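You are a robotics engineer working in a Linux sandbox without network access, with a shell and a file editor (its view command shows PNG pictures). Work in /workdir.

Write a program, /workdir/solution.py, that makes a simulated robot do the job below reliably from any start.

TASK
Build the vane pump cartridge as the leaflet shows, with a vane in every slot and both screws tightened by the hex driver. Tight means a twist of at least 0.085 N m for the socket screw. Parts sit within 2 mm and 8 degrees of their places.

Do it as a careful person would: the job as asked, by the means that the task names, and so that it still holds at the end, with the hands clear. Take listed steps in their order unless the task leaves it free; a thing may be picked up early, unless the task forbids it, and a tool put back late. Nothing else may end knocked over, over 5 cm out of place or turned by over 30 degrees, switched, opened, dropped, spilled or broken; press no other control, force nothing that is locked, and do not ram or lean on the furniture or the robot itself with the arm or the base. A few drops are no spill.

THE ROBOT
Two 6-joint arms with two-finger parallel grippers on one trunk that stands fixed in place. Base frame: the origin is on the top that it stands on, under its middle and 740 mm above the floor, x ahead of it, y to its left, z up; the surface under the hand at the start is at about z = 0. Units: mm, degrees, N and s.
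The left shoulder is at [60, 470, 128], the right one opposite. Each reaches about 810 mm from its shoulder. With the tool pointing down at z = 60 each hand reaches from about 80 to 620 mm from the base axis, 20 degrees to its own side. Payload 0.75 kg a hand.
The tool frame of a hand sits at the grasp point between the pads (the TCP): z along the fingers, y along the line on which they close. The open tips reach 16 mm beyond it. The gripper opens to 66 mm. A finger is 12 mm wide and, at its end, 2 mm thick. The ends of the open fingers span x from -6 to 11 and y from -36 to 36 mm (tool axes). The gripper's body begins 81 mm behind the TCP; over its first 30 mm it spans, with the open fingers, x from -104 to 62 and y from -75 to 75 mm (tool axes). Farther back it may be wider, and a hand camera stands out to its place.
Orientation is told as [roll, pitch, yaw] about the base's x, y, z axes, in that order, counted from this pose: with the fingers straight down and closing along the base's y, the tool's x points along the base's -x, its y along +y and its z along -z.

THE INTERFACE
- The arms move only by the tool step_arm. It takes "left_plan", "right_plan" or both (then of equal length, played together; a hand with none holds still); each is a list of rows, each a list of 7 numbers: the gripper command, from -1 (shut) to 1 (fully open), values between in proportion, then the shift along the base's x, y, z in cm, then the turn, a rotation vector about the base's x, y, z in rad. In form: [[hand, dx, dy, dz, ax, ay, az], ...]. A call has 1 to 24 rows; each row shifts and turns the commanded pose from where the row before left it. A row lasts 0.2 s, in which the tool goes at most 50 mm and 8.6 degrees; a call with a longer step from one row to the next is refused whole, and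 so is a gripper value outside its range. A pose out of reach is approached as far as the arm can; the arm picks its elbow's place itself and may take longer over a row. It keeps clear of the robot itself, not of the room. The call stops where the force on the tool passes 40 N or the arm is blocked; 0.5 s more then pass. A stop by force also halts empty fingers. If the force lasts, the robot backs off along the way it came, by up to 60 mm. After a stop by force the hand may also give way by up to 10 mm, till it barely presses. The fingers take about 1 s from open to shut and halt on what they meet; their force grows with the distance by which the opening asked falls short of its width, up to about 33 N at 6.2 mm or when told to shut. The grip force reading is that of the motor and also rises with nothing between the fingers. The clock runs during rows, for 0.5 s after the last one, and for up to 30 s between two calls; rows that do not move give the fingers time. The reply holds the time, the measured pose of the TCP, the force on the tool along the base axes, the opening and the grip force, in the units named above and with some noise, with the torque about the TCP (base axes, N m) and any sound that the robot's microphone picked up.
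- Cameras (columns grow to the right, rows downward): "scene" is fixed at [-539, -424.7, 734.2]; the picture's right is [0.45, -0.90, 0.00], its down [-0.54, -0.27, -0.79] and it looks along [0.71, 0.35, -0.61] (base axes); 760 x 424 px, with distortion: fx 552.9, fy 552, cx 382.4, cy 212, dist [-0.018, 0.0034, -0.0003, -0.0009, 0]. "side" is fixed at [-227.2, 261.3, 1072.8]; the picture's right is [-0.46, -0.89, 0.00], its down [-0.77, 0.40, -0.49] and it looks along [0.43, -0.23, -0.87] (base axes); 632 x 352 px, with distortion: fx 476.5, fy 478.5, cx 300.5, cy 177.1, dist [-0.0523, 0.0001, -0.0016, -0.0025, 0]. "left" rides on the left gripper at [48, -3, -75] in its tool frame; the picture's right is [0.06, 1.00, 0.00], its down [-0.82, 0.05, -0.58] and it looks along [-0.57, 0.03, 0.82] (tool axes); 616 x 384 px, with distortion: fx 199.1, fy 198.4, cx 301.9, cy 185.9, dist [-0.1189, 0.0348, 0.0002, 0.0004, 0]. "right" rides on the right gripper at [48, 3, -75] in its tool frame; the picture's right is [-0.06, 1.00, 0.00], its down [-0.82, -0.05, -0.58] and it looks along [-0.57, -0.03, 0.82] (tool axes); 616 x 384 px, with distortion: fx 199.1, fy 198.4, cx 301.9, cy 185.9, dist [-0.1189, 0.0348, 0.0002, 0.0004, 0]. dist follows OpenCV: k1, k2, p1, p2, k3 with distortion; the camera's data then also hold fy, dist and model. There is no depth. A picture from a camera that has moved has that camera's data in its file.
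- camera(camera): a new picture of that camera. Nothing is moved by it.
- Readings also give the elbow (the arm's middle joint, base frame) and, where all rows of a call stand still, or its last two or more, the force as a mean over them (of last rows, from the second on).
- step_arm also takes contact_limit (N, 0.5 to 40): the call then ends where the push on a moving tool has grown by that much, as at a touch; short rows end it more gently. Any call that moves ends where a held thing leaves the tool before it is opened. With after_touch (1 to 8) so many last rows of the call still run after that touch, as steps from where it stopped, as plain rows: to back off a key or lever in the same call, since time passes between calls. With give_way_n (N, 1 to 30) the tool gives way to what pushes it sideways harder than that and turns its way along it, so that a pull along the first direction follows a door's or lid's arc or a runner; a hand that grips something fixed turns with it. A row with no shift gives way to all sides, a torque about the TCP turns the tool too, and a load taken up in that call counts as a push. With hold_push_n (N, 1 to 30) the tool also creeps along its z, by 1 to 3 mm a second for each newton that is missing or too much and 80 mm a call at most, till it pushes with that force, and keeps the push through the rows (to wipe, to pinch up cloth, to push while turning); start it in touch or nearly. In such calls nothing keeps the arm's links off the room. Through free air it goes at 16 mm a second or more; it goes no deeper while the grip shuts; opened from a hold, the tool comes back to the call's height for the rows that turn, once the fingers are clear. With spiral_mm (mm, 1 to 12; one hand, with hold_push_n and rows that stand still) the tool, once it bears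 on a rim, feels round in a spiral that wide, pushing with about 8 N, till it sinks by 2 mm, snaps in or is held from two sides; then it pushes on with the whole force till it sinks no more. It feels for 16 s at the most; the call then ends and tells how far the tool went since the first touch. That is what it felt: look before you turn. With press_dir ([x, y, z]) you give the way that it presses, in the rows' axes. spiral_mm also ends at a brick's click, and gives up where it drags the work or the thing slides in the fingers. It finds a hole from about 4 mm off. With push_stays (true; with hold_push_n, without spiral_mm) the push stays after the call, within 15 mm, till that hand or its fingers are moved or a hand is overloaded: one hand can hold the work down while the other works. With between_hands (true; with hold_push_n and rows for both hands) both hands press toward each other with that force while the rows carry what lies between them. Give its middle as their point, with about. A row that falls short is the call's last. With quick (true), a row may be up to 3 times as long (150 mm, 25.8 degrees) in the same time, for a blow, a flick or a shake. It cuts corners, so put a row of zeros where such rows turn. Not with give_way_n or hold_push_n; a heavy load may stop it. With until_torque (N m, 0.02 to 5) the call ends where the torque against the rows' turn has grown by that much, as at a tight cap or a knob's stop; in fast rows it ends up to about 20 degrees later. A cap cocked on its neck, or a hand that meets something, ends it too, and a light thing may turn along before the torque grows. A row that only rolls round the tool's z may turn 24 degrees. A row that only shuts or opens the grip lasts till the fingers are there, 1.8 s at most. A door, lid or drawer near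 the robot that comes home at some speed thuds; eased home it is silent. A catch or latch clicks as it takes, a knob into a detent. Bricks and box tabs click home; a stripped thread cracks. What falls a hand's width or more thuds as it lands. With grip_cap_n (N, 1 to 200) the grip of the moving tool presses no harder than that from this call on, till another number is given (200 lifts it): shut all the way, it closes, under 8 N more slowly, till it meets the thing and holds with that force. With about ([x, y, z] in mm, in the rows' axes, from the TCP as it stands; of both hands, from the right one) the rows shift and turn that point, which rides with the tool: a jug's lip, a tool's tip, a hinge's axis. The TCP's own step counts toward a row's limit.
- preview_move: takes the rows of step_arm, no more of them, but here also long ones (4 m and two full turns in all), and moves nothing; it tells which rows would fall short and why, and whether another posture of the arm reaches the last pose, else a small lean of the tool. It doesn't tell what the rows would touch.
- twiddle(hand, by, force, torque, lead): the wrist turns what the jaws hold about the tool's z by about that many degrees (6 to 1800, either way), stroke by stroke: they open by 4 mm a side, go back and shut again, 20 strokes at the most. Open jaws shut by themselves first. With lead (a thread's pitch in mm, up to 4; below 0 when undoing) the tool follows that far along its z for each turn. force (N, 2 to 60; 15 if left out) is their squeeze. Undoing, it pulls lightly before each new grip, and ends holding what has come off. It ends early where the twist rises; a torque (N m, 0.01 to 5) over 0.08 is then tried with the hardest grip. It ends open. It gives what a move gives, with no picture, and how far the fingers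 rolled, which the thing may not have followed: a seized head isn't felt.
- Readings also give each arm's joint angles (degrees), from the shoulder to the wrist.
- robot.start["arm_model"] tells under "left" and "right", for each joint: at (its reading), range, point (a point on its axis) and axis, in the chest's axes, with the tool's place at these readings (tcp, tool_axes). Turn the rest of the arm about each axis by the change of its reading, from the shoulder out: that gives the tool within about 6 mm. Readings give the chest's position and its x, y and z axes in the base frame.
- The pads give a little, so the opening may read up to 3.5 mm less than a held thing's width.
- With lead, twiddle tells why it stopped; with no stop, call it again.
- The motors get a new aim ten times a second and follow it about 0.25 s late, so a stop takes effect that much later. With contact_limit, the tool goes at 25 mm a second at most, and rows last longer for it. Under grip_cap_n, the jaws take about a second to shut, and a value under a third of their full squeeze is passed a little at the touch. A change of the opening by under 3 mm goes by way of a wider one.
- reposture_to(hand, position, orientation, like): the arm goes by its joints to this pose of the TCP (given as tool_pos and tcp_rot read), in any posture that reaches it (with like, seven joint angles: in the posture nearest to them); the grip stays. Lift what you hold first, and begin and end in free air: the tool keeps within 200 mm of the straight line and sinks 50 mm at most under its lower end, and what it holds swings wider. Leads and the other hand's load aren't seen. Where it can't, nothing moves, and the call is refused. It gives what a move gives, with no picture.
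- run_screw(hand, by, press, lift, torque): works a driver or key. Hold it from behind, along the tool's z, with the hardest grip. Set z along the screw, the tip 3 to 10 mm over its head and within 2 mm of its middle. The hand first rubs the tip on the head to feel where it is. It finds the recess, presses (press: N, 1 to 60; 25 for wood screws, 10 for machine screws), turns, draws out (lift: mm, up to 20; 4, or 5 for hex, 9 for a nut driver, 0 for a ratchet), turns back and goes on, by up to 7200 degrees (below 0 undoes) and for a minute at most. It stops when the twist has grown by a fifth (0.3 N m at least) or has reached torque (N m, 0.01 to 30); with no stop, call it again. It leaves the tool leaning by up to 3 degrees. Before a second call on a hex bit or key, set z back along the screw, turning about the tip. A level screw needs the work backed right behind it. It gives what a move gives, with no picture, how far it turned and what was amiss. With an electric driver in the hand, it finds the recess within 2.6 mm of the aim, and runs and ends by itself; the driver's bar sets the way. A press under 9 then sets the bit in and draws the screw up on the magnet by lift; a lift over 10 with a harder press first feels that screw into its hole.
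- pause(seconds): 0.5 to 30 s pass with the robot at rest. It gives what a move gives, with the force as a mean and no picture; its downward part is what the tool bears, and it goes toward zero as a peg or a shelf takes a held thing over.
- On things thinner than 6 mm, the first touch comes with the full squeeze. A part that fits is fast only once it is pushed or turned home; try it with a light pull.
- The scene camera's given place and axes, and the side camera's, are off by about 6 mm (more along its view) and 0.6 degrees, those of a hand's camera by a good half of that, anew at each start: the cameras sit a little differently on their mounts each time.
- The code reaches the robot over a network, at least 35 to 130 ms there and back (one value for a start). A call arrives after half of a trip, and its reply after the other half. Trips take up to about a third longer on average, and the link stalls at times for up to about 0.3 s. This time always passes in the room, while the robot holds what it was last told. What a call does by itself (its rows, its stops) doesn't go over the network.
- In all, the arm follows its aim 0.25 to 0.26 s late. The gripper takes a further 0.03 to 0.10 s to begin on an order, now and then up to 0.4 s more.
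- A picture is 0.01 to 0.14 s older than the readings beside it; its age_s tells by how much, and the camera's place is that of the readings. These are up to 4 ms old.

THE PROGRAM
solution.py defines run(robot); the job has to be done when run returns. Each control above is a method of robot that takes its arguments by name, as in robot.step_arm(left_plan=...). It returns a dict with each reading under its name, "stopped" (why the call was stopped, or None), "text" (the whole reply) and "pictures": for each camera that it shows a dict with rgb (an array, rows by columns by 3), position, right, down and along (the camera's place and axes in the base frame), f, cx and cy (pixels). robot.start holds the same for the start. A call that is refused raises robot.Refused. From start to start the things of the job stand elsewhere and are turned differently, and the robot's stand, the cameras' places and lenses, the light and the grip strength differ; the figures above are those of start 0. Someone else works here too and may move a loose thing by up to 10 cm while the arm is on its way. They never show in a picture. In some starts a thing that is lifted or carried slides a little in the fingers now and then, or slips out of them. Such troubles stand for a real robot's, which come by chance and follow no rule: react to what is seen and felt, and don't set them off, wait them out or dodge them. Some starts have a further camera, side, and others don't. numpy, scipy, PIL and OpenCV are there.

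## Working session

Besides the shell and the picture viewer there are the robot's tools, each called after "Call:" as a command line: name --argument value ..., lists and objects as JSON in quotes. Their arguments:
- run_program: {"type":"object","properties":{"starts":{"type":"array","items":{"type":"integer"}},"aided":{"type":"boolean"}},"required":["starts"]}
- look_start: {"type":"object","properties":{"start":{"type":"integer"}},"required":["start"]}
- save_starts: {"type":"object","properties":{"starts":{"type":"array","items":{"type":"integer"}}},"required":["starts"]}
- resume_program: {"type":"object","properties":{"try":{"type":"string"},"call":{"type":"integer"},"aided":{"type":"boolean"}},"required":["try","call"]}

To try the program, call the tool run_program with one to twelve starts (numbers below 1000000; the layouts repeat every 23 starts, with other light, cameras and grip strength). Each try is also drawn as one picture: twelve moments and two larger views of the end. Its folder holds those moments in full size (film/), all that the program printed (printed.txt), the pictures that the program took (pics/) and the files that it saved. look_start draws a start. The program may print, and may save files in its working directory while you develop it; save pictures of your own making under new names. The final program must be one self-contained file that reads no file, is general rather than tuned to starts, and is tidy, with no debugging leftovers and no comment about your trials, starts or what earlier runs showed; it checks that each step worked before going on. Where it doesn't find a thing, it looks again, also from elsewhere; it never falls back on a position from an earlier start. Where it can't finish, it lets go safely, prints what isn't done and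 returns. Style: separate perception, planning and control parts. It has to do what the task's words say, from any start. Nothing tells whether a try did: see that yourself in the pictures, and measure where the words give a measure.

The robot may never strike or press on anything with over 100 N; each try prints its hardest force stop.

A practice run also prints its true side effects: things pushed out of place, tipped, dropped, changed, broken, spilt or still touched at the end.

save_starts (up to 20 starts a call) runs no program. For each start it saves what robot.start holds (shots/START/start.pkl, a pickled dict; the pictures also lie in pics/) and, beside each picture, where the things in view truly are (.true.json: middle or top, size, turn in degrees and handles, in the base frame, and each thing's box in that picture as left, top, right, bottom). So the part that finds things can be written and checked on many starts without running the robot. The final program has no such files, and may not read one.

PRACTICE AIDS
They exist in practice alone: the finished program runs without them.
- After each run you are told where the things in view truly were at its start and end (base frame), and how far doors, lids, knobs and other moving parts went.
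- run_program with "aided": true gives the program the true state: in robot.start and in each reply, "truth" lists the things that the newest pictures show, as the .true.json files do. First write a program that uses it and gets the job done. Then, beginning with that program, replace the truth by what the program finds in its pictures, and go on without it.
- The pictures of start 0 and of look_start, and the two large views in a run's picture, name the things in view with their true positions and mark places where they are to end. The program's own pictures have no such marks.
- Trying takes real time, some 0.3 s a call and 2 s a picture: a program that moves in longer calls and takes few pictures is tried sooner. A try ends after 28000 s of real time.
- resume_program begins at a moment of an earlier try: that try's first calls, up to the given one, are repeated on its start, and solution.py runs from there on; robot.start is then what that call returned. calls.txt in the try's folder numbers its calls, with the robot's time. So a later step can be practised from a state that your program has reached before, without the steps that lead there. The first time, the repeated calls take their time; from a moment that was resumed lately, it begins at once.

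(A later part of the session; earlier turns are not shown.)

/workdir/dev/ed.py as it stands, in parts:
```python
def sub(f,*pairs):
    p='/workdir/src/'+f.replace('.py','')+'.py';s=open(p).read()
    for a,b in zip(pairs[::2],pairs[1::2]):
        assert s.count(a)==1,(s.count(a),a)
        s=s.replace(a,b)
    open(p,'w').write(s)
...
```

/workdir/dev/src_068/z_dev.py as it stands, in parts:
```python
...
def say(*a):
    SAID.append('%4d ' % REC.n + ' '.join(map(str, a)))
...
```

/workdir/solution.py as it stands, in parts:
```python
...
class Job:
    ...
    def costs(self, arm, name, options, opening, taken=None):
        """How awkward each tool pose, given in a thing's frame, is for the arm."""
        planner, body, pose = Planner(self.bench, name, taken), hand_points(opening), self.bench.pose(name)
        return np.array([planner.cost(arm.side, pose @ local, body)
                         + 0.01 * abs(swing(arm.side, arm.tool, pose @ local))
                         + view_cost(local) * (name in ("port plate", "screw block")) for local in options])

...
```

View /workdir/v/a.png

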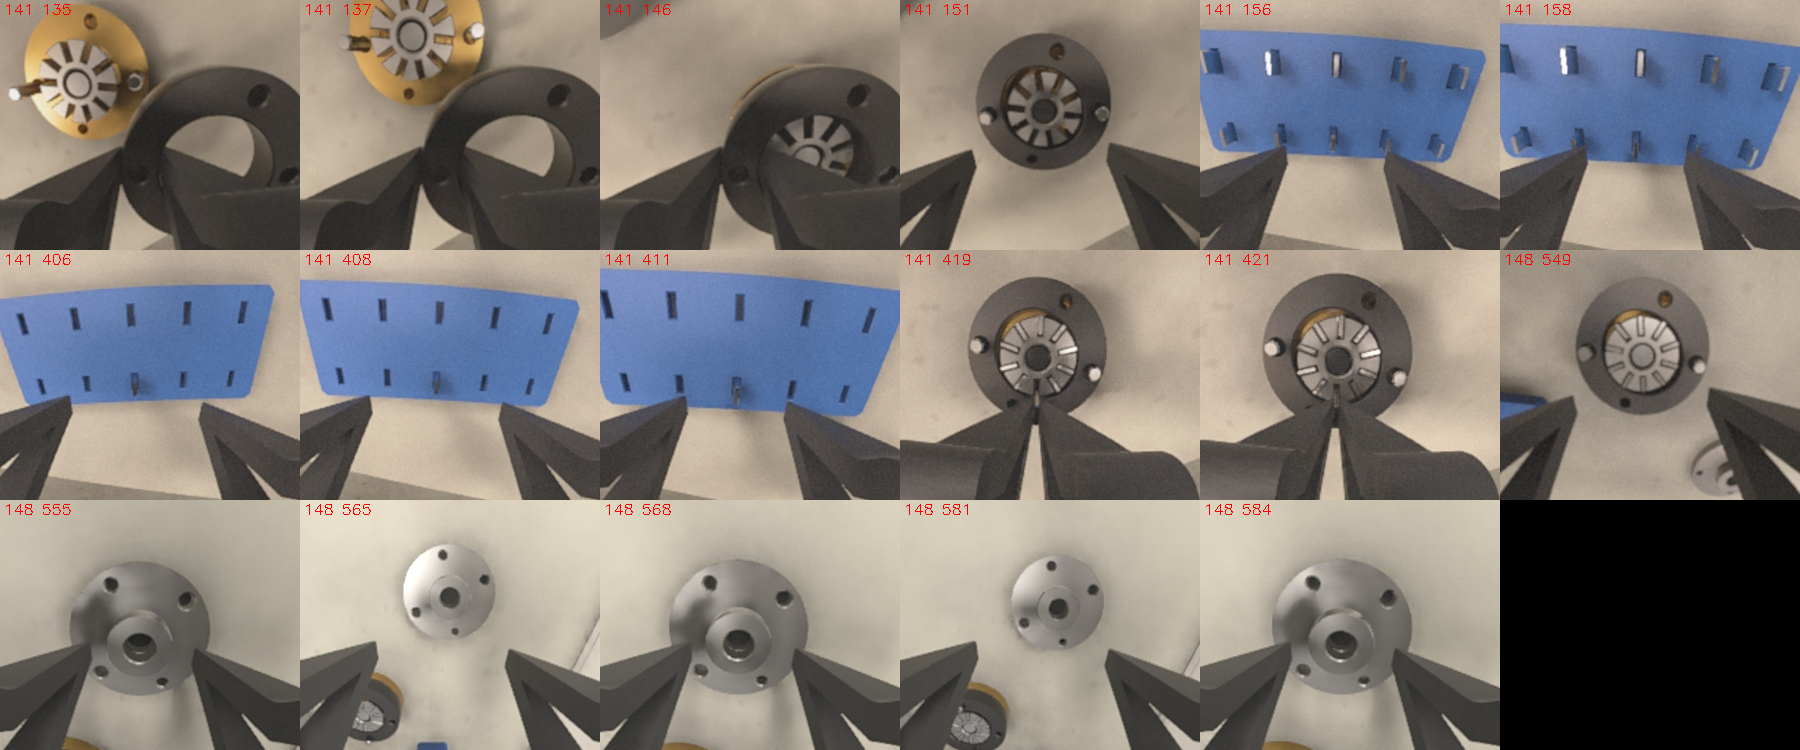

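```bash
cd /workdir && cmp solution.py dev/final_068.py && echo same && wc -l solution.py && ls && ls src && sed -n 1,80p solution.py
```

```text
same
2298 solution.py
dev
mk.py
mm.py
mont.py
pics
runs
shots
solution.py
src
start0
v
a_head.py
b_shapes.py
c_vision.py
d_belief.py
d_search.py
d_w_held.py
d_x_bench.py
e_plan.py
e_z_handling.py
f_control.py
g_job.py
z_dev.py
"""Builds the vane pump cartridge with two arms.

The leaflet's order is: port plate, two pins, rotor, cam ring, ten vanes, top
plate, two screws. The hex driver then tightens the screws and is put back.

PERCEPTION  fits edge models of the parts to the pictures of the hand cameras
            and learns from each fit how far the arms' readings are off.
PLANNING    picks hands, grips and ways that are in reach and clear.
CONTROL     brings the soft arms to a pose by their readings, grips and presses.
THE JOB     takes the steps in order and checks each one before the next.

Lengths are in mm, angles in degrees; a pose is a 4 x 4 matrix.
"""
import itertools
from collections import Counter
from contextlib import suppress
from dataclasses import dataclass, field, replace
from functools import cached_property, partial

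import cv2
import numpy as np
from numpy.linalg import inv, norm
from scipy.linalg import solve_triangular
from scipy.spatial.transform import Rotation


class Trouble(Exception):
    """The job cannot be finished."""


class Setback(Exception):
    """An attempt at a step failed; the step can be tried again."""


class Lost(Setback):
    """The named thing is not where it was."""


class Dropped(Setback):
    """The thing in the hand has left the fingers."""


# ============================================================================
# GEOMETRY
# ============================================================================

UP = np.array([0.0, 0.0, 1.0])
DOWN = np.diag([-1.0, 1.0, -1.0, 1.0])  # the tool's axes with the fingers straight down


def frame(position=(0, 0, 0), turn=(0, 0, 0)):
    """The pose with this position and rotation vector."""
    pose = np.eye(4)
    pose[:3, :3] = cv2.Rodrigues(np.radians(np.array(turn, float)))[0]
    pose[:3, 3] = position
    return pose


def upright(x=0.0, y=0.0, z=0.0, yaw=0.0):
    return frame((x, y, z), (0, 0, yaw))


def nudged(pose, step):
    """The pose shifted by step[:3] and turned about its own origin by step[3:], in outer axes."""
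    result = frame(pose[:3, 3] + step[:3], step[3:])
    result[:3, :3] = result[:3, :3] @ pose[:3, :3]
    return result


def step_between(start, end):
    """The step that nudges one pose into the other."""
    turn = Rotation.from_matrix(end[:3, :3] @ start[:3, :3].T).as_rotvec(degrees=True)
    return np.r_[end[:3, 3] - start[:3, 3], turn]


def apart(pose, other, shift, turn):
    """Tells whether two poses differ by more than a level shift or a turn about the vertical."""
    step = step_between(pose, other)
    return norm(step[:2]) > shift or abs(step[5]) > turn
```

```bash
cd /workdir && wc -l src/*.py && cat src/g_job.py | sed -n 1,420p
```

```text
   232 src/a_head.py
   152 src/b_shapes.py
   243 src/c_vision.py
    93 src/d_belief.py
   114 src/d_search.py
   146 src/d_w_held.py
   158 src/d_x_bench.py
   153 src/e_plan.py
   218 src/e_z_handling.py
   208 src/f_control.py
   617 src/g_job.py
    62 src/z_dev.py
  2396 total
# ============================================================================
# THE JOB
# ============================================================================

LEAFLET = [("pin", 2), ("rotor", 1), ("cam ring", 1), ("vane", 10), ("top plate", 1), ("screw", 2)]
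COVERS = ("cam ring", "top plate")  # these hide the cartridge from the hand that fits them
ATTEMPTS = 8
HOVER = 4.5
DITHER = [polar(0.5 * np.sqrt(max(0, k - 1)), 137.5 * k) for k in range(7)]  # shifts for one try after another
MOST_GRIPS, MOST_STROKES, MOST_MISSES = 6, 30, 7  # for a screw, for a grip, and in a row
DRIVER_PUSH = 5.0  # N
LOOSE_FLOOR = PORT_HEIGHT + SCREW_LENGTH - 1.5  # the height of the bit's tip, pressed into a loose screw
TIGHT_FLOOR = LOOSE_FLOOR - 5.0
THREAD_TURN = 360 * (LOOSE_FLOOR - TIGHT_FLOOR)  # the thread's pitch is 1 mm
TIGHT_LAG = 1.1  # the wrist trails by this much more than in free air under about 0.18 N m


class Job:
    def __init__(self, robot):
        self.link = Link(robot)
        self.arms = {side: Arm(self.link, side) for side in SHOULDERS}
        self.bench = Bench()
        self.place_of_work = None
        self.missing = []  # things to look for before going on
        self.balked = Counter()  # failed tries at the step in hand, by grip
        self.rolled = [0.0, 0.0]  # how far the driver has turned on each screw
        self.floors = [LOOSE_FLOOR, LOOSE_FLOOR]  # how low the bit last sat in each screw
        self.free_lag = 0.0  # by how much the driver's wrist trails in free air

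    # ---- seeing ------------------------------------------------------------

    @staticmethod
    def picture(arm, measure_held=False):
        """A new picture with the hand masked; it also tells how the hand holds its load."""
        picture = Picture(arm.shoot(), arm.tool @ arm.mount, arm.stance(arm.tool))
        held = arm.held
        picture.hide_fingers(arm.tool, arm.opening + (3 if held and held.name == "hex driver" else 0))
        if held:
            if held.name in DISC_SIZES:
                held.pose, held.measured = held_disc(picture, held.name, held.pose)
            elif measure_held:
                held.pose, held.measured = RODS[held.name](picture, held.pose)
            picture.held = dict(vars(held))  # dev
            hide_held(picture, held.name, held.pose)
        return picture

    def look(self, arm, name, measure_held=False):
        """Gives a new picture and the thing's pose in it, or None where it does not show."""
        picture = self.picture(arm, measure_held)
        before = self.bench.pose(name)
        fit = self.bench.track(picture, name)
        if fit is None:
            return None
        if apart(before, self.bench.pose(name), 25, 12):
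            raise Setback(f"the {name} has been moved")
        if name == "port plate" and self.bench.built["rotor"] and not self.bench.built["top plate"]:
            self.bench.track_rotor(picture, fit.pose, 0.4 if arm.held else 1.0)
        return picture, fit.pose

    def sights(self, arm, name, views, measure_held=False):
        """Goes through views, given in a thing's frame and easy ones first; yields those that show it."""
        self.bench.places[name].loosen(0.7, 0.7)
        planner, pose, loaded = Planner(self.bench, name), self.bench.pose(name), bool(arm.stance(arm.tool).load)
        tightness = [planner.tightness(arm.side, pose @ view, arm.body, loaded) for view in views]
        seen = None
        for number in np.argsort(tightness, kind="stable")[:3]:
            if seen and tightness[number] > 0.02:
                break
            for _ in range(3):
                goal = self.goal(arm, name, views[number])
                wary = self.bench.is_strange(arm.stance(goal), name)
                goal = in_reach(arm.side, raised(goal, 12 * wary))
                if norm((goal - arm.tool)[:3, 3]) > 160 or abs(goal - arm.tool)[2, 3] > 70:
                    self.travel(arm, raised(goal, 14))
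                arm.settle(goal, 2.5, 3)
                seen = self.look(arm, name, measure_held)
                if not seen or not (wary or apart(goal, self.goal(arm, name, views[number]), 6, 3)):
                    break
            if seen:
                yield seen

    def sight(self, arm, name, views, wanted=1, measure_held=False):
        """Looks at a thing till it has shown in enough of the views, and what is held too if that is asked."""
        count = 0
        for count, _ in enumerate(self.sights(arm, name, views, measure_held), 1):
            if count >= wanted and (not measure_held or arm.held.measured):
                break
        if not count:
            raise Lost(name)

    def view_from(self, arm, pose):
        self.travel(arm, pose)
        if not arm.held and arm.opening < FULL_OPENING - 2:
            arm.grip(FULL_OPENING)
        return self.picture(arm)

    def calibrate(self):
        """Finds where each camera sits on its hand."""
        for arm in self.arms.values():
            arm.follow([in_reach(arm.side, raised(arm.aim, max(0, 225 - arm.aim[2, 3]))), survey_poses(arm.side)[0]])
        for arm in self.arms.values():
            for pose in survey_poses(arm.side):
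                self.travel(arm, pose)
                shots = []
                for opening in (FULL_OPENING, 20):
                    arm.grip(opening)
                    shots.append((arm.shoot(), arm.opening))
                mount = fit_mount(arm.side, shots)
                if mount is not None:
                    arm.mount = mount
                    break
            else:
                raise Trouble(f"the {arm.side} camera does not show its fingers")

    def survey(self, names=THINGS):
        """Looks over the whole bench for things, and again from elsewhere for those not found."""
        for second_round in (False, True):
            pictures = [self.view_from(arm, pose) for arm in self.arms.values()
                        for pose in survey_poses(arm.side, second_round)]
            names = [name for name in names if not self.bench.find(pictures, name)]
            if not names:
                return
        raise Trouble(f"the {names[0]} is nowhere to be seen")

    def search(self, name):
        """Looks for a thing from above its last place, then all over the bench."""
        pose = self.bench.pose(name)
        arm = self.holder() or self.arms[nearest_side(pose)]
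        planner, views = Planner(self.bench), search_poses(arm.side, pose, self.bench.has_fallen(name))
        for view in sorted(views, key=lambda view: planner.tightness(arm.side, view, hand_points(FULL_OPENING)))[:2]:
            if self.bench.find([self.view_from(arm, view)], name):
                return
        if self.bench.has_fallen(name):
            self.bench.places[name] = Place(flattened(pose))
        self.survey([name])

    # ---- moving ------------------------------------------------------------

    def holder(self):
        return next((arm for arm in self.arms.values() if arm.held), None)

    def park(self, arm):
        if abs(arm.tool[1, 3]) < 320 or arm.tool[2, 3] < 190:
            self.move(arm, rest_pose(arm.side))

    def move(self, arm, goal):
        sag = 7 if arm.stance(goal).load else 0
        arm.follow([raised(pose, sag) for pose in Planner(self.bench).way(arm.side, arm.tool, goal, arm.body)])

    def travel(self, arm, goal):
        """Moves an arm, once the other one is out of its way."""
        for other in self.arms.values():
            if other is not arm:
                self.park(other)
        self.move(arm, goal)

    def goal(self, arm, name, local):
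        """What the arm must read to stand at a pose that is given in a thing's frame."""
        tool = self.bench.places[name].pose @ local
        for _ in range(2):
            tool = self.bench.expect(arm.stance(tool), name)[0] @ local
        return tool

    def costs(self, arm, name, options, opening, taken=None):
        """How awkward each tool pose, given in a thing's frame, is for the arm."""
        planner, body, pose = Planner(self.bench, name, taken), hand_points(opening), self.bench.pose(name)
        return np.array([planner.cost(arm.side, pose @ local, body)
                         + 0.01 * abs(swing(arm.side, arm.tool, pose @ local))
                         + view_cost(local) * (name in ("port plate", "screw block")) for local in options])

    # ---- taking and putting --------------------------------------------------

    def choose_grip(self, kind, source, socket, later_seats, sliding):
        """The handiest arm and grip for taking a part, and for fitting it in one of its seats."""
        handling = HANDLING[kind]
        fitting, options = handling.grips + handling.spare_grips, []
        grips = fitting + (SLIDING_GRIPS.get(kind, []) if sliding else [])
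        for arm in self.arms.values():
            costs = self.costs(arm, source, [socket @ grip for grip in grips], handling.opening)
            costs += 25 * (arm.side != nearest_side(self.bench.pose(source)))
            costs[len(handling.grips):] += 12
            costs[len(fitting):] += 30
            for number, (cost, grip) in enumerate(zip(costs, grips)):
                if later_seats and cost < NO_WAY:
                    ends = [raised(seat, handling.mouth - handling.plunge) @ grip for seat in later_seats]
                    cost += self.costs(arm, "port plate", ends, handling.opening, kind).min()
                options.append((cost + 15 * self.balked[kind, arm.side, number], arm.side, number))
        cost, side, number = min(options)
        say(' TAKE', kind, side, number, round(cost))  # dev
        if cost >= NO_WAY:
            raise Trouble(f"the {kind} is out of reach")
        self.balked[kind, side, number] += 1
        return self.arms[side], grips[number]

    def grasp(self, kind, source, socket, later_seats=(), sliding=False):
        """Shuts the fingers of a hand on a part that stands at a pose in a thing; gives that arm."""
        handling = HANDLING[kind]
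        arm, grip = self.choose_grip(kind, source, socket, later_seats, sliding)
        clear = handling.height - carried(grip, (TIP_X, 0, TIP_Z))[2]
        entry, view, hover = (backed(socket @ grip, clear + height) for height in (24, 10, 4))
        arm.asked_opening = max(handling.opening, 50)
        self.travel(arm, self.goal(arm, source, entry))
        self.sight(arm, source, [view, shifted(raised(view, 20), 25, 0)])
        arm.asked_opening = handling.opening
        lined_up = arm.settle(self.goal(arm, source, hover), 1.0)
        goal = self.goal(arm, source, socket @ grip)
        if lined_up or not apart(arm.tool, self.goal(arm, source, hover), 3, 3):
            arm.settle(goal, 0.6, 12)
        if norm(step_between(arm.tool, goal)[:3]) < 3.5:
            arm.grip(0)
        say('  gripped', arm.opening, arm.reading('grip_force'), step_between(goal, arm.tool))  # dev
        self.bench.places[source].loosen(1.5, 1.5)
        if arm.asked_opening or not handling.widths[0] < arm.opening < handling.widths[1]:
            arm.grip(handling.opening)
            arm.rise(clear + 20, up=-goal[:3, 2])
            raise Setback(f"the fingers missed the {kind}")
        slip = step_between(inv(grip), inv(arm.tool) @ goal @ inv(grip)) * (1, 0, 1, 0, 1, 0)
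        arm.held = Held(kind, nudged(inv(grip), slip + SQUEEZE_SHIFT), arm.opening, socket)
        self.balked.clear()
        return arm

    def take(self, kind, later_seats=()):
        """Picks up a part, unless a hand holds it already; gives the arm that holds it."""
        if self.holder():
            return self.holder()
        if kind in DISC_SIZES:
            self.ease(kind, kind, [np.eye(4)], bearable=30)
            arm = self.grasp(kind, kind, np.eye(4), later_seats)
            arm.held.origin = self.bench.homes[kind] if self.bench.has_fallen(kind) else self.bench.pose(kind)
            del self.bench.places[kind]
            arm.rise(20, 6)
            return arm
        arm = self.grasp(kind, STOCKED_IN[kind], self.bench.stock[kind][0])
        try:
            arm.rise(HANDLING[kind].drawn + 20, 6)
        except Dropped as dropped:
            raise Setback(f"the {kind} did not come out of its block") from dropped
        self.bench.stock[kind].pop(0)
        return arm

    @staticmethod
    def let_go(arm, kind):
        handling = HANDLING[kind]
        arm.grip(min(handling.opening, arm.opening + 10))
        arm.rise(handling.height - carried(handling.grips[0], (0, 0, TIP_Z))[2] + 32)
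        arm.grip(FULL_OPENING)

    def insert(self, arm, target, find_seats):
        """Leads the held part into the handiest of its seats and lets go; gives that seat."""
        kind, handling = arm.held.name, HANDLING[arm.held.name]
        if target != "port plate":
            handling = replace(handling, mouth=handling.drawn, plunge=handling.drawn - 1, caught=0.7 * handling.drawn)
        mouth = handling.mouth
        ends = [raised(offered(kind, seat), mouth - handling.plunge) @ inv(arm.held.pose) for seat in find_seats()]
        costs = self.costs(arm, target, ends, handling.opening)
        say(' INSERT', kind, round(costs.min()))  # dev
        if costs.min() >= NO_WAY:
            raise Trouble(f"the place for the {kind} is out of reach")

        def seat():
            return find_seats()[costs.argmin()]

        def above(height, back=0.0, aside=0.0):
            return shifted(raised(offered(kind, seat()), mouth + height) @ inv(arm.held.pose), back, aside)

        lookout = max(20, SOCKET_FLOOR + PIN_LENGTH + 6 - seat()[2, 3] - mouth)  # clear of the pins and the hub
        self.travel(arm, self.goal(arm, target, above(lookout + 6)))
        sabotage(self, arm, kind)  # dev
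        for misses, shift in enumerate(DITHER):
            if kind in COVERS:
                views = [above(24, *way) for way in side_views(arm.held.pose)]
                self.sight(arm, target, views, wanted=2, measure_held=True)
                if kind == "cam ring" and not arm.held.measured:
                    break
                arm.settle(self.goal(arm, target, above(18)), 2.5, 3)
            else:
                if kind == "hex driver":
                    self.sight(arm, target, [above(lookout, back) for back in (20, 50)], measure_held=True)
                elif kind == "screw" and misses:
                    self.sight(arm, target, shank_views(seat(), above(lookout)), measure_held=True)
                elif not misses:
                    self.sight(arm, target, [above(lookout), above(lookout, 40)])
                self.sight(arm, target, [above(10), above(lookout, 40)])
            goal = upright(*shift) @ self.goal(arm, target, above(HOVER))
            goal = upright(*(BIAS[kind].pop(0) if BIAS.get(kind) else (0, 0))) @ goal  # dev
            self.bench.places[target].loosen(1.5, 2)
            if self.lead_in(arm, goal, handling):
                self.let_go(arm, kind)
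                return seat()
            if kind in DISC_SIZES and arm.held.is_awry:
                break
        if kind in DISC_SIZES:
            self.put_back()
        if kind == "cam ring":
            self.inspect("pin")  # a ring that has jammed can draw a pin out
        raise Setback(f"the {kind} does not go in")

    def lead_in(self, arm, goal, handling):
        """Hovers at the goal and sinks; tells whether the held part went in, and backs off if not."""
        part = goal @ arm.held.pose
        lined_up = arm.settle(goal, 0.45, 14) or not apart(part, arm.tool @ arm.held.pose, 1.5, 2)
        to_mouth, hover = arm.tool[2, 3] - goal[2, 3] + HOVER, arm.aim
        sunk = arm.lower(to_mouth + handling.plunge, handling.overdrive, part[:3, 2]) if lined_up else 0
        if sunk > to_mouth + handling.caught and self.hangs_level(arm):
            return True
        say('  MISSED', arm.held.name, lined_up)  # dev
        note(self.picture(arm), [], 'missed')  # dev
        arm.rise(hover[2, 3] + 20 - arm.aim[2, 3])
        return False

    def hangs_level(self, arm):
        """Tells that a disc has not tipped in the fingers, as it does when it lands on a pin."""
        if arm.held.name not in COVERS:
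            return True
        before, showed = arm.held.pose, arm.held.measured
        self.picture(arm)
        change = step_between(before, arm.held.pose)
        return (arm.held.measured or not showed) and norm(change[3:5]) < 4 and change[2] > -3

    def set_down(self, arm, spot):
        """Stands the held disc on the bench."""
        kind, grip = arm.held.name, inv(arm.held.pose)
        self.travel(arm, raised(spot, 30) @ grip)
        self.bench.places[kind] = Place(spot, np.square([6.0, 4.0]))
        arm.settle(self.goal(arm, kind, raised(grip, 20)), 2.5, 3)
        arm.lower(45, HANDLING[kind].overdrive)
        self.let_go(arm, kind)
        self.sight(arm, kind, [raised(grip, 45)])

    def put_back(self):
        """Returns what a hand holds to where it was taken from."""
        arm = self.holder()
        if arm and arm.held.name in DISC_SIZES:
            self.set_down(arm, arm.held.origin)
        elif arm:
            kind, socket = arm.held.name, arm.held.origin
            turns = (0, 180) if kind == "vane" else ALL_ROUND
            self.insert(arm, STOCKED_IN[kind], lambda: [socket @ upright(yaw=turn) for turn in turns])
            self.bench.stock[kind].insert(0, socket)

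    def place_plate(self):
        """Stands the port plate where both arms can work on it."""
        self.put_back()
        spot = work_spot(self.bench)
        say(' spot', self.bench.pose('port plate')[:2, 3], spot[:2, 3])  # dev
        if apart(spot, self.bench.pose("port plate"), 1, 1):
            arm = self.take("port plate")
            planner, grip = Planner(self.bench), inv(arm.held.pose)
            self.set_down(arm, min((spot, turned(spot, 180)),
                                   key=lambda pose: planner.cost(arm.side, pose @ grip, arm.body)
                                   + 0.1 * abs(swing(arm.side, arm.tool, pose @ grip))))
        self.place_of_work = self.bench.pose("port plate")

    def slide(self, name, kind, sockets, spot):
        """Slides a thing to a spot by one of the parts that stand in it."""
        pose, planner = self.bench.pose(name), Planner(self.bench, name)
        say(' SLIDE', name, step_between(pose, spot))  # dev
        socket = min(sockets, key=lambda socket: 0.05 * abs(socket[0, 3]) + sum(
            taking_cost(planner, nearest_side(pose), kind, end @ socket) for end in (pose, spot)))
        arm = self.grasp(kind, name, socket, sliding=True)
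        local, arm.held = socket @ inv(arm.held.pose), None
        start = self.goal(arm, name, local)
        self.bench.places[name] = Place(spot, np.square([8.0, 10.0]))
        end = nudged(arm.aim, step_between(start, self.goal(arm, name, local)))
        arm.play(glide(arm.side, raised(arm.aim, -2), raised(end, -2), 4))
        self.let_go(arm, kind)
        self.sight(arm, name, [raised(local, 40)])

    def ease(self, name, kind, sockets, bearable):
        """Slides a thing on the bench to an easier spot if its next part is too awkward to take."""
        pose, urge = self.bench.pose(name), 15 * max(0, sum(self.balked.values()) - 1)
        cost = taking_cost(Planner(self.bench, name), nearest_side(pose), kind, pose @ sockets[0])
        if cost + urge > bearable and offset(pose, flattened(pose)) < 5:
            spot = flattened(easy_spot(self.bench, name, kind, sockets, urge))
            if apart(spot, pose, 1, 1):
                self.slide(name, kind, sockets, spot)

    def ready_cartridge(self):
        """Draws the cartridge back to the place of work if it has been moved from there."""
        built, pose = self.bench.built, self.bench.pose("port plate")
        turn = wrapped(yaw_of(self.place_of_work) - yaw_of(pose), 180) if built["top plate"] else 0
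        spot = upright(*self.place_of_work[:3, 3], yaw_of(pose) + turn)
        if apart(spot, pose, 30, 25):
            self.put_back()
            if built["top plate"]:
                self.slide("port plate", "top plate", built["top plate"], spot)
            elif built["rotor"]:
                leading = min(built["pin"], key=lambda seat: norm((pose @ seat - spot)[:2, 3]))
                self.slide("port plate", "pin", [raised(leading, 6)], spot)
            else:
                self.slide("port plate", "port plate", [np.eye(4)], spot)

    def ready_tray(self):
        """Brings the vane block where a hand has room over it, and home again with its last vane."""
        home, pose, stock = self.bench.homes["vane block"], self.bench.pose("vane block"), self.bench.stock["vane"]
        planner, side = Planner(self.bench, "vane block"), nearest_side(pose)
        stock.sort(key=lambda socket: -taking_cost(planner, side, "vane", home @ socket))
        if len(stock) == 1 and apart(home, pose, 30, 20):
            self.slide("vane block", "vane", stock, home)
        else:
            self.ease("vane block", "vane", stock, bearable=14)

    # ---- building ------------------------------------------------------------

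    def fit_part(self, kind, number):
        bench = self.bench
        if len(bench.built[kind]) <= number:
            options = seats(bench, kind, number)
            if bench.has_fallen(kind) and offset(bench.pose(kind), bench.pose("port plate") @ options[0]) < 5:
                del bench.places[kind]
                bench.built[kind].append(options[0])
            else:
                self.ready_cartridge()
                if kind == "vane" and not self.holder():
                    self.ready_tray()
                arm = self.take(kind, options)
                bench.built[kind].append(self.insert(arm, "port plate", partial(seats, bench, kind, number)))
        self.inspect(kind)

    def inspect(self, kind):
```

```bash
cd /workdir && sed -n 420,800p src/g_job.py
```

```text
    def inspect(self, kind):
        """Checks by eye that the parts of a kind sit in their seats; one that does not is pressed home."""
        bench, plate = self.bench, None
        arm = min(self.arms.values(), key=lambda arm: norm((arm.tool - bench.pose("port plate"))[:3, 3]))
        doubtful, seat = range(len(bench.built[kind])), np.eye(4)
        for pressed in (False, True):
            for picture, plate in self.sights(arm, "port plate", inspection_views(bench, arm.tool, seat[:2, 3])):
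                doubtful = [number for number in doubtful
                            if not shows_at(picture, kind, plate @ seats(bench, kind, number)[0])]
                if kind in DOUBT and not pressed: doubtful = [len(bench.built[kind]) - 1]  # dev
                if not doubtful:
                    return
                say('  DOUBT', kind, doubtful)  # dev
            if not pressed:
                seat = seats(bench, kind, doubtful[-1])[0]
                self.press_home(arm, kind, seat)
        raise Lost("port plate") if plate is None else Trouble(f"a {kind} is not in its seat")

    def press_home(self, arm, kind, seat):
        """Presses a part down with the shut fingertips."""
        arm.grip(0)
        for point in press_points(kind):
            options = [seat @ point @ grip for grip in grip_poses(0, range(0, 360, 90))]
            local = options[self.costs(arm, "port plate", options, 0).argmin()]
            self.travel(arm, self.goal(arm, "port plate", raised(local, 44)))
            arm.settle(self.goal(arm, "port plate", raised(local, 30)), 1.0)
            arm.lower(32, 5)
            arm.rise(46)
        arm.grip(FULL_OPENING)

    # ---- tightening ----------------------------------------------------------

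    def stroke_start(self, arm, number):
        """The tool's yaw on the cartridge that leaves the wrist a long way to roll, and a good view."""
        planner, body, yaws = Planner(self.bench, "port plate"), hand_points(arm.opening), range(0, 360, 15)

        def has_room(yaw, height, aside):
            tool = self.goal(arm, "port plate", bit_pose(arm.held.pose, number, yaw, height, aside))
            return joint_room(arm.side, tool) > 10 and planner.room(tool, body) > 18

        free = {yaw: has_room(yaw, TIGHT_FLOOR, 0) for yaw in yaws}

        def length(yaw):
            return 15 * (sum(1 for _ in itertools.takewhile(free.get, (yaw - np.arange(0, 316, 15)) % 360)) - 1)

        yaw = max((yaw for yaw in yaws if abs(wrapped(yaw - bearing(SCREW_HOLES[number]))) < 100),
                  key=lambda yaw: length(yaw) + 180 * has_room(yaw, TIGHT_FLOOR + 22, ROD_ASIDE))
        return yaw, length(yaw)

    def stroke(self, arm, number, length, lowest):
        """Presses the bit into the screw and turns it; tells whether the screw stood against that.

        It ends early if the tool sinks under lowest, as it does when the bit slips off the head.
        """
        arm.push(DRIVER_PUSH)
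        zs = [arm.tool[:3, 3]] * 2; lags = [(0, 0)]  # dev
        done, lag = 0, 0.0
        while done < length and lag < TIGHT_LAG and arm.tool[2, 3] > lowest:
            near_seat = self.rolled[number] > THREAD_TURN - 120
            angle = min(length - done, 6 if lag > TIGHT_LAG / 2 else 14 if near_seat else 74)
            lag = arm.roll(angle, hold_push_n=DRIVER_PUSH) - self.free_lag
            lags.append((lag, arm.reading('ft_torque')[2])); zs.append(arm.tool[:3, 3])  # dev
            done += angle
            self.rolled[number] += angle
        say('  STROKE', self.rolled[number], arm.held.pose[:3, 3].round(1), 'dz', (np.array(zs)[1:, 2] - zs[0][2]).round(1)[[0, len(zs) // 2 - 1, -1]], 'lag', np.array(lags)[-4:].T.round(2).tolist(), screws())  # dev
        arm.roll(-2 - 5 * np.clip(lag, 0, 3))
        return lag >= TIGHT_LAG

    def drive(self, arm, number):
        """Turns a screw down, stroke by stroke; tells whether it lies low and has twice stood against the wrist."""
        yaw, length = self.stroke_start(arm, number)

        def bit_at(height, aside=0.0):
            return bit_pose(arm.held.pose, number, yaw, height, aside)

        floor, trim, stands, misses = self.floors[number], np.zeros(2), 0, 0
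        self.travel(arm, self.goal(arm, "port plate", bit_at(floor + 30)))
        arm.renew_command()
        self.free_lag = np.mean([arm.roll(14) for _ in range(4)])
        arm.roll(-56)
        say(' TIGHTEN', number, yaw, length, 'free %.2f' % self.free_lag)  # dev
        for _ in range(MOST_STROKES):
            arm.visit += 1
            beside = bit_at(floor + 22, ROD_ASIDE)
            self.sight(arm, "port plate", [shifted(beside, back, 0) for back in (0, -22, 22)], measure_held=True)
            if arm.held.is_awry or misses == MOST_MISSES:
                break
            if misses or self.rolled[number] + length > THREAD_TURN:
                self.sight(arm, "port plate", [bit_at(floor + 12)])
            shift = DITHER[misses]
            goal = upright(*trim + shift) @ self.goal(arm, "port plate", bit_at(floor + 8))
            arm.settle(goal, 0.5, 14)
            start_roll = joint_angles(arm.side, arm.sent)[5]
            stood = self.stroke(arm, number, length, goal[2, 3] - 8 - 4.5)
            reached = floor + 8 + arm.tool[2, 3] - goal[2, 3]
            say('   reached %.1f' % reached, step_between(goal, arm.tool)[:2], 'misses', misses, 'floor %.1f' % floor)  # dev
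            arm.draw_back(max(20, floor + 20 - reached))
            arm.roll(start_roll - joint_angles(arm.side, arm.sent)[5])
            self.bench.places["port plate"].loosen(*((2, 3) if stood else (0.5, 0.5)))
            if stood or floor - 2.2 < reached < floor + 1.8:
                stands = stands + 1 if stood and reached < LOOSE_FLOOR - 2 else 0
                trim, misses = trim + shift / 2, 0
            else:
                misses += 1
            floor = np.clip(floor + np.clip(reached - floor, -1.5, 0.7), TIGHT_FLOOR, LOOSE_FLOOR)
            if not misses:
                self.floors[number] = floor
            if stands == 2:
                break
        return stands == 2

    def tighten(self, number):
        """Drives a screw home, taking the driver anew whenever it sits badly in the fingers."""
        for _ in range(MOST_GRIPS):
            self.ready_cartridge()
            if self.drive(self.take("hex driver"), number):
                return
            say('  SETBACK regrip')  # dev
            self.put_back()
        raise Trouble("a screw does not get tight")

    def return_driver(self):
        self.put_back()
        pose = self.bench.pose("screw block")
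        arm = self.arms[nearest_side(pose)]
        for view in search_poses(arm.side, pose, False)[:3]:
            picture = self.view_from(arm, view)
            fit = self.bench.track(picture, "screw block")
            if fit and shows_at(picture, "hex driver", fit.pose @ DRIVER_SOCKET):
                return
        raise Trouble("the driver does not show in its holder")

    # ---- the whole -----------------------------------------------------------

    def steps(self):
        return ([("find the cameras' places", self.calibrate), ("find the parts", self.survey),
                 ("stand the port plate in reach", self.place_plate)]
                + [(f"fit {kind} {number + 1} of {count}", partial(self.fit_part, kind, number))
                   for kind, count in LEAFLET for number in range(count)]
                + [(f"tighten screw {number + 1}", partial(self.tighten, number)) for number in range(2)]
                + [("put the driver back", self.return_driver), ("bring the hands clear", self.withdraw)])

    def persist(self, step):
        """Does a step, starting it afresh after each setback."""
        reason = None
        for _ in range(ATTEMPTS):
            try:
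                while self.missing:
                    self.search(self.missing[0])
                    self.missing.pop(0)
                return step()
            except Dropped as dropped:
                say('  DROPPED', dropped)  # dev
                kind, pose = dropped.args
                reason = f"the {kind} slipped out of the fingers"
                if kind not in DISC_SIZES:
                    raise Trouble(reason) from dropped
                self.bench.places[kind] = Place(flattened(pose), fallen=True)
                self.missing.append(kind)
            except Lost as lost:
                say('  LOST', lost)  # dev
                reason = f"the {lost} does not show where it was found"
                self.missing.append(str(lost))
            except Setback as setback:
                say('  SETBACK', setback)  # dev
                reason = str(setback)
        raise Trouble(reason)

    def withdraw(self):
        for arm in self.arms.values():
            self.park(arm)

    def lay_down(self):
        """Lowers what a hand still holds till it is borne, and lets go of it there."""
        arm = self.holder()
        if arm:
            arm.lower(arm.tool[2, 3], HANDLING[arm.held.name].overdrive)
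            self.let_go(arm, arm.held.name)

    def give_up(self):
        for step in (self.put_back, self.lay_down, self.withdraw):
            with suppress(Trouble, Setback):
                step()


def run(robot):
    job = Job(robot)
    steps = job.steps()
    for number, (_, step) in enumerate(steps):
        try:
            job.persist(step)
        except (Trouble, np.linalg.LinAlgError) as trouble:
            print(f"Stopped: {trouble}. Not done: {'; '.join(words for words, _ in steps[number:])}.")
            job.give_up()
            return
    print("The cartridge is built, both screws are tight and the driver is back in its holder.")
```

```bash
cd /workdir && grep -n "ALL_ROUND" src/*.py && python3 - <<'E'
exec(open('dev/ed.py').read())
sub('g_job','''        costs = self.costs(arm, target, ends, handling.opening)
        say(' INSERT''','''        costs = self.costs(arm, target, ends, handling.opening)
        costs[1:] += 6 * (target != "port plate")  # what is put back should be turned as it was
        say(' INSERT''')
E
python3 dev/lint.py; python3 mk.py final=1 && diff solution.py dev/final_068.py; grep -n "def cost" -A22 src/e_plan.py; grep -n "def view_cost" -A8 src/*.py; grep -n "def offered" -A10 src/*.py; grep -n '"hex driver"' src/e_z_handling.py src/d_w_held.py src/d_x_bench.py
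```

```text
src/e_z_handling.py:5:ALL_ROUND = range(0, 360, 30)
src/e_z_handling.py:42:    "port plate": Handling(grip_poses(17, ALL_ROUND), grip_poses(18, ALL_ROUND, lean=LEAN),
src/e_z_handling.py:44:    "pin": Handling(grip_poses(26, ALL_ROUND), [],
src/e_z_handling.py:52:    "top plate": Handling(grip_poses(13, ALL_ROUND), grip_poses(14, ALL_ROUND, lean=LEAN),
src/e_z_handling.py:60:    "port plate": grip_poses(20, ALL_ROUND, lean=STEEP_LEAN),
src/e_z_handling.py:63:    "top plate": grip_poses(16, ALL_ROUND, lean=STEEP_LEAN),
src/g_job.py:337:            turns = (0, 180) if kind == "vane" else ALL_ROUND
unused globals []
2301 lines
1957d1956
<         costs[1:] += 6 * (target != "port plate")  # what is put back should be turned as it was
116:    def cost(self, side, tool, body):
117-        """How awkward it is to work at a pose and to rise from it; 100 or more is not to be tried."""
118-        above = raised(tool, 45)
119-        if stretch(side, above) > 0.985 or min(joint_room(side, tool), joint_room(side, above)) < 8:
120-            return NO_WAY
121-        room = min(self.room(tool, body), self.room(above, body))
122-        body_room = min(self.room(tool, HAND_BODY), self.room(above, HAND_BODY))
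123-        return (100 * (room < 1) + max(0.0, 8 - room) + 0.04 * max(0.0, 32 - body_room) ** 2
124-                + 200 * max(0.0, stretch(side, tool) - 0.88) + 0.005 * abs(joint_angles(side, tool)[5]))
125-
126-    def tightness(self, side, tool, body, loaded=False):
127-        """Zero for a pose that is easy to look from. A loaded arm stalls if it is nearly straight."""
128-        if stretch(side, raised(tool, 20)) > 0.975 or joint_room(side, tool) < 4 or self.room(tool, body) < 10:
129-            return 1.0
130-        return loaded * max(0.0, stretch(side, tool) - 0.9)
131-
132-    def way(self, side, start, end, body):
133-        """Poses to pass: up, across (round an obstacle if need be), and down at the end."""
134-        low = max(start[2, 3], end[2, 3])
135-        across = np.r_[polar(1, bearing(end[:, 3] - start[:, 3]) + 90), 0]
136-        options = sorted(itertools.product((0, 15, 30, 45, 60, 90, 120, 160), (0, 60, -60, 130, -130)),
137-                         key=lambda option: option[0] + 0.3 * abs(option[1]))
138-        best_room, best = -np.inf, None
src/e_z_handling.py:98:def view_cost(tool):
src/e_z_handling.py-99-    """Favours a tool pose, in the work's frame, that has the camera over the work's middle."""
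src/e_z_handling.py-100-    return norm(carried(tool, (40, 0, 0))[:2]) / 25
src/e_z_handling.py-101-
src/e_z_handling.py-102-
src/e_z_handling.py-103-def work_spot(bench):
src/e_z_handling.py-104-    """Where the port plate is best built on: clear of the rest, and in easy reach of its arms.
src/e_z_handling.py-105-
src/e_z_handling.py-106-    On a new spot it is turned to have both screws equally far from the arm that tightens them.
src/e_z_handling.py:88:def offered(kind, seat):
src/e_z_handling.py-89-    """The pose in which a part is offered to its seat.
src/e_z_handling.py-90-
src/e_z_handling.py-91-    Where the bore is wide a vane leans outward, so that it lands at the slot's inner end.
src/e_z_handling.py-92-    """
src/e_z_handling.py-93-    outward = bearing(seat[:, 3])
src/e_z_handling.py-94-    leans = kind == "vane" and seat[2, 3] > SOCKET_FLOOR and bore_radius(outward) > 25.2
src/e_z_handling.py-95-    return nudged(seat, np.r_[0, 0, 0, polar(VANE_LEAN * leans, outward + 90), 0])
src/e_z_handling.py-96-
src/e_z_handling.py-97-
src/e_z_handling.py-98-def view_cost(tool):
src/e_z_handling.py:56:    "hex driver": Handling([grip @ frame((TIP_X, 0, 0)) for grip in grip_poses(84, range(15, 360, 30))], [],
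src/d_w_held.py:133:RODS = {"hex driver": held_driver, "screw": held_screw}
src/d_x_bench.py:6:STOCKED_IN = {"pin": "screw block", "screw": "screw block", "hex driver": "screw block", "vane": "vane block"}
src/d_x_bench.py:22:    if kind == "hex driver":
src/d_x_bench.py:40:                      "vane": list(VANE_SOCKETS), "hex driver": [DRIVER_SOCKET]}
src/d_x_bench.py:55:        if name == "screw block" and self.stock["hex driver"]:
```

```bash
cd /workdir && sed -i 's/costs\[1:\] += 6 \* (target/costs[1:] += 8 * (target/' src/g_job.py && python3 mk.py final=1 && diff solution.py dev/final_068.py; wc -l solution.py; python3 -c "import solution"; grep -nE "# dev|say\(|note\(|sabotage|truth|open\(" solution.py; awk 'length>120' solution.py | wc -l; cp solution.py dev/final_069.py; cp -r src dev/src_069
```

```text
1957d1956
<         costs[1:] += 8 * (target != "port plate")  # what is put back should be turned as it was
2299 solution.py
0
```

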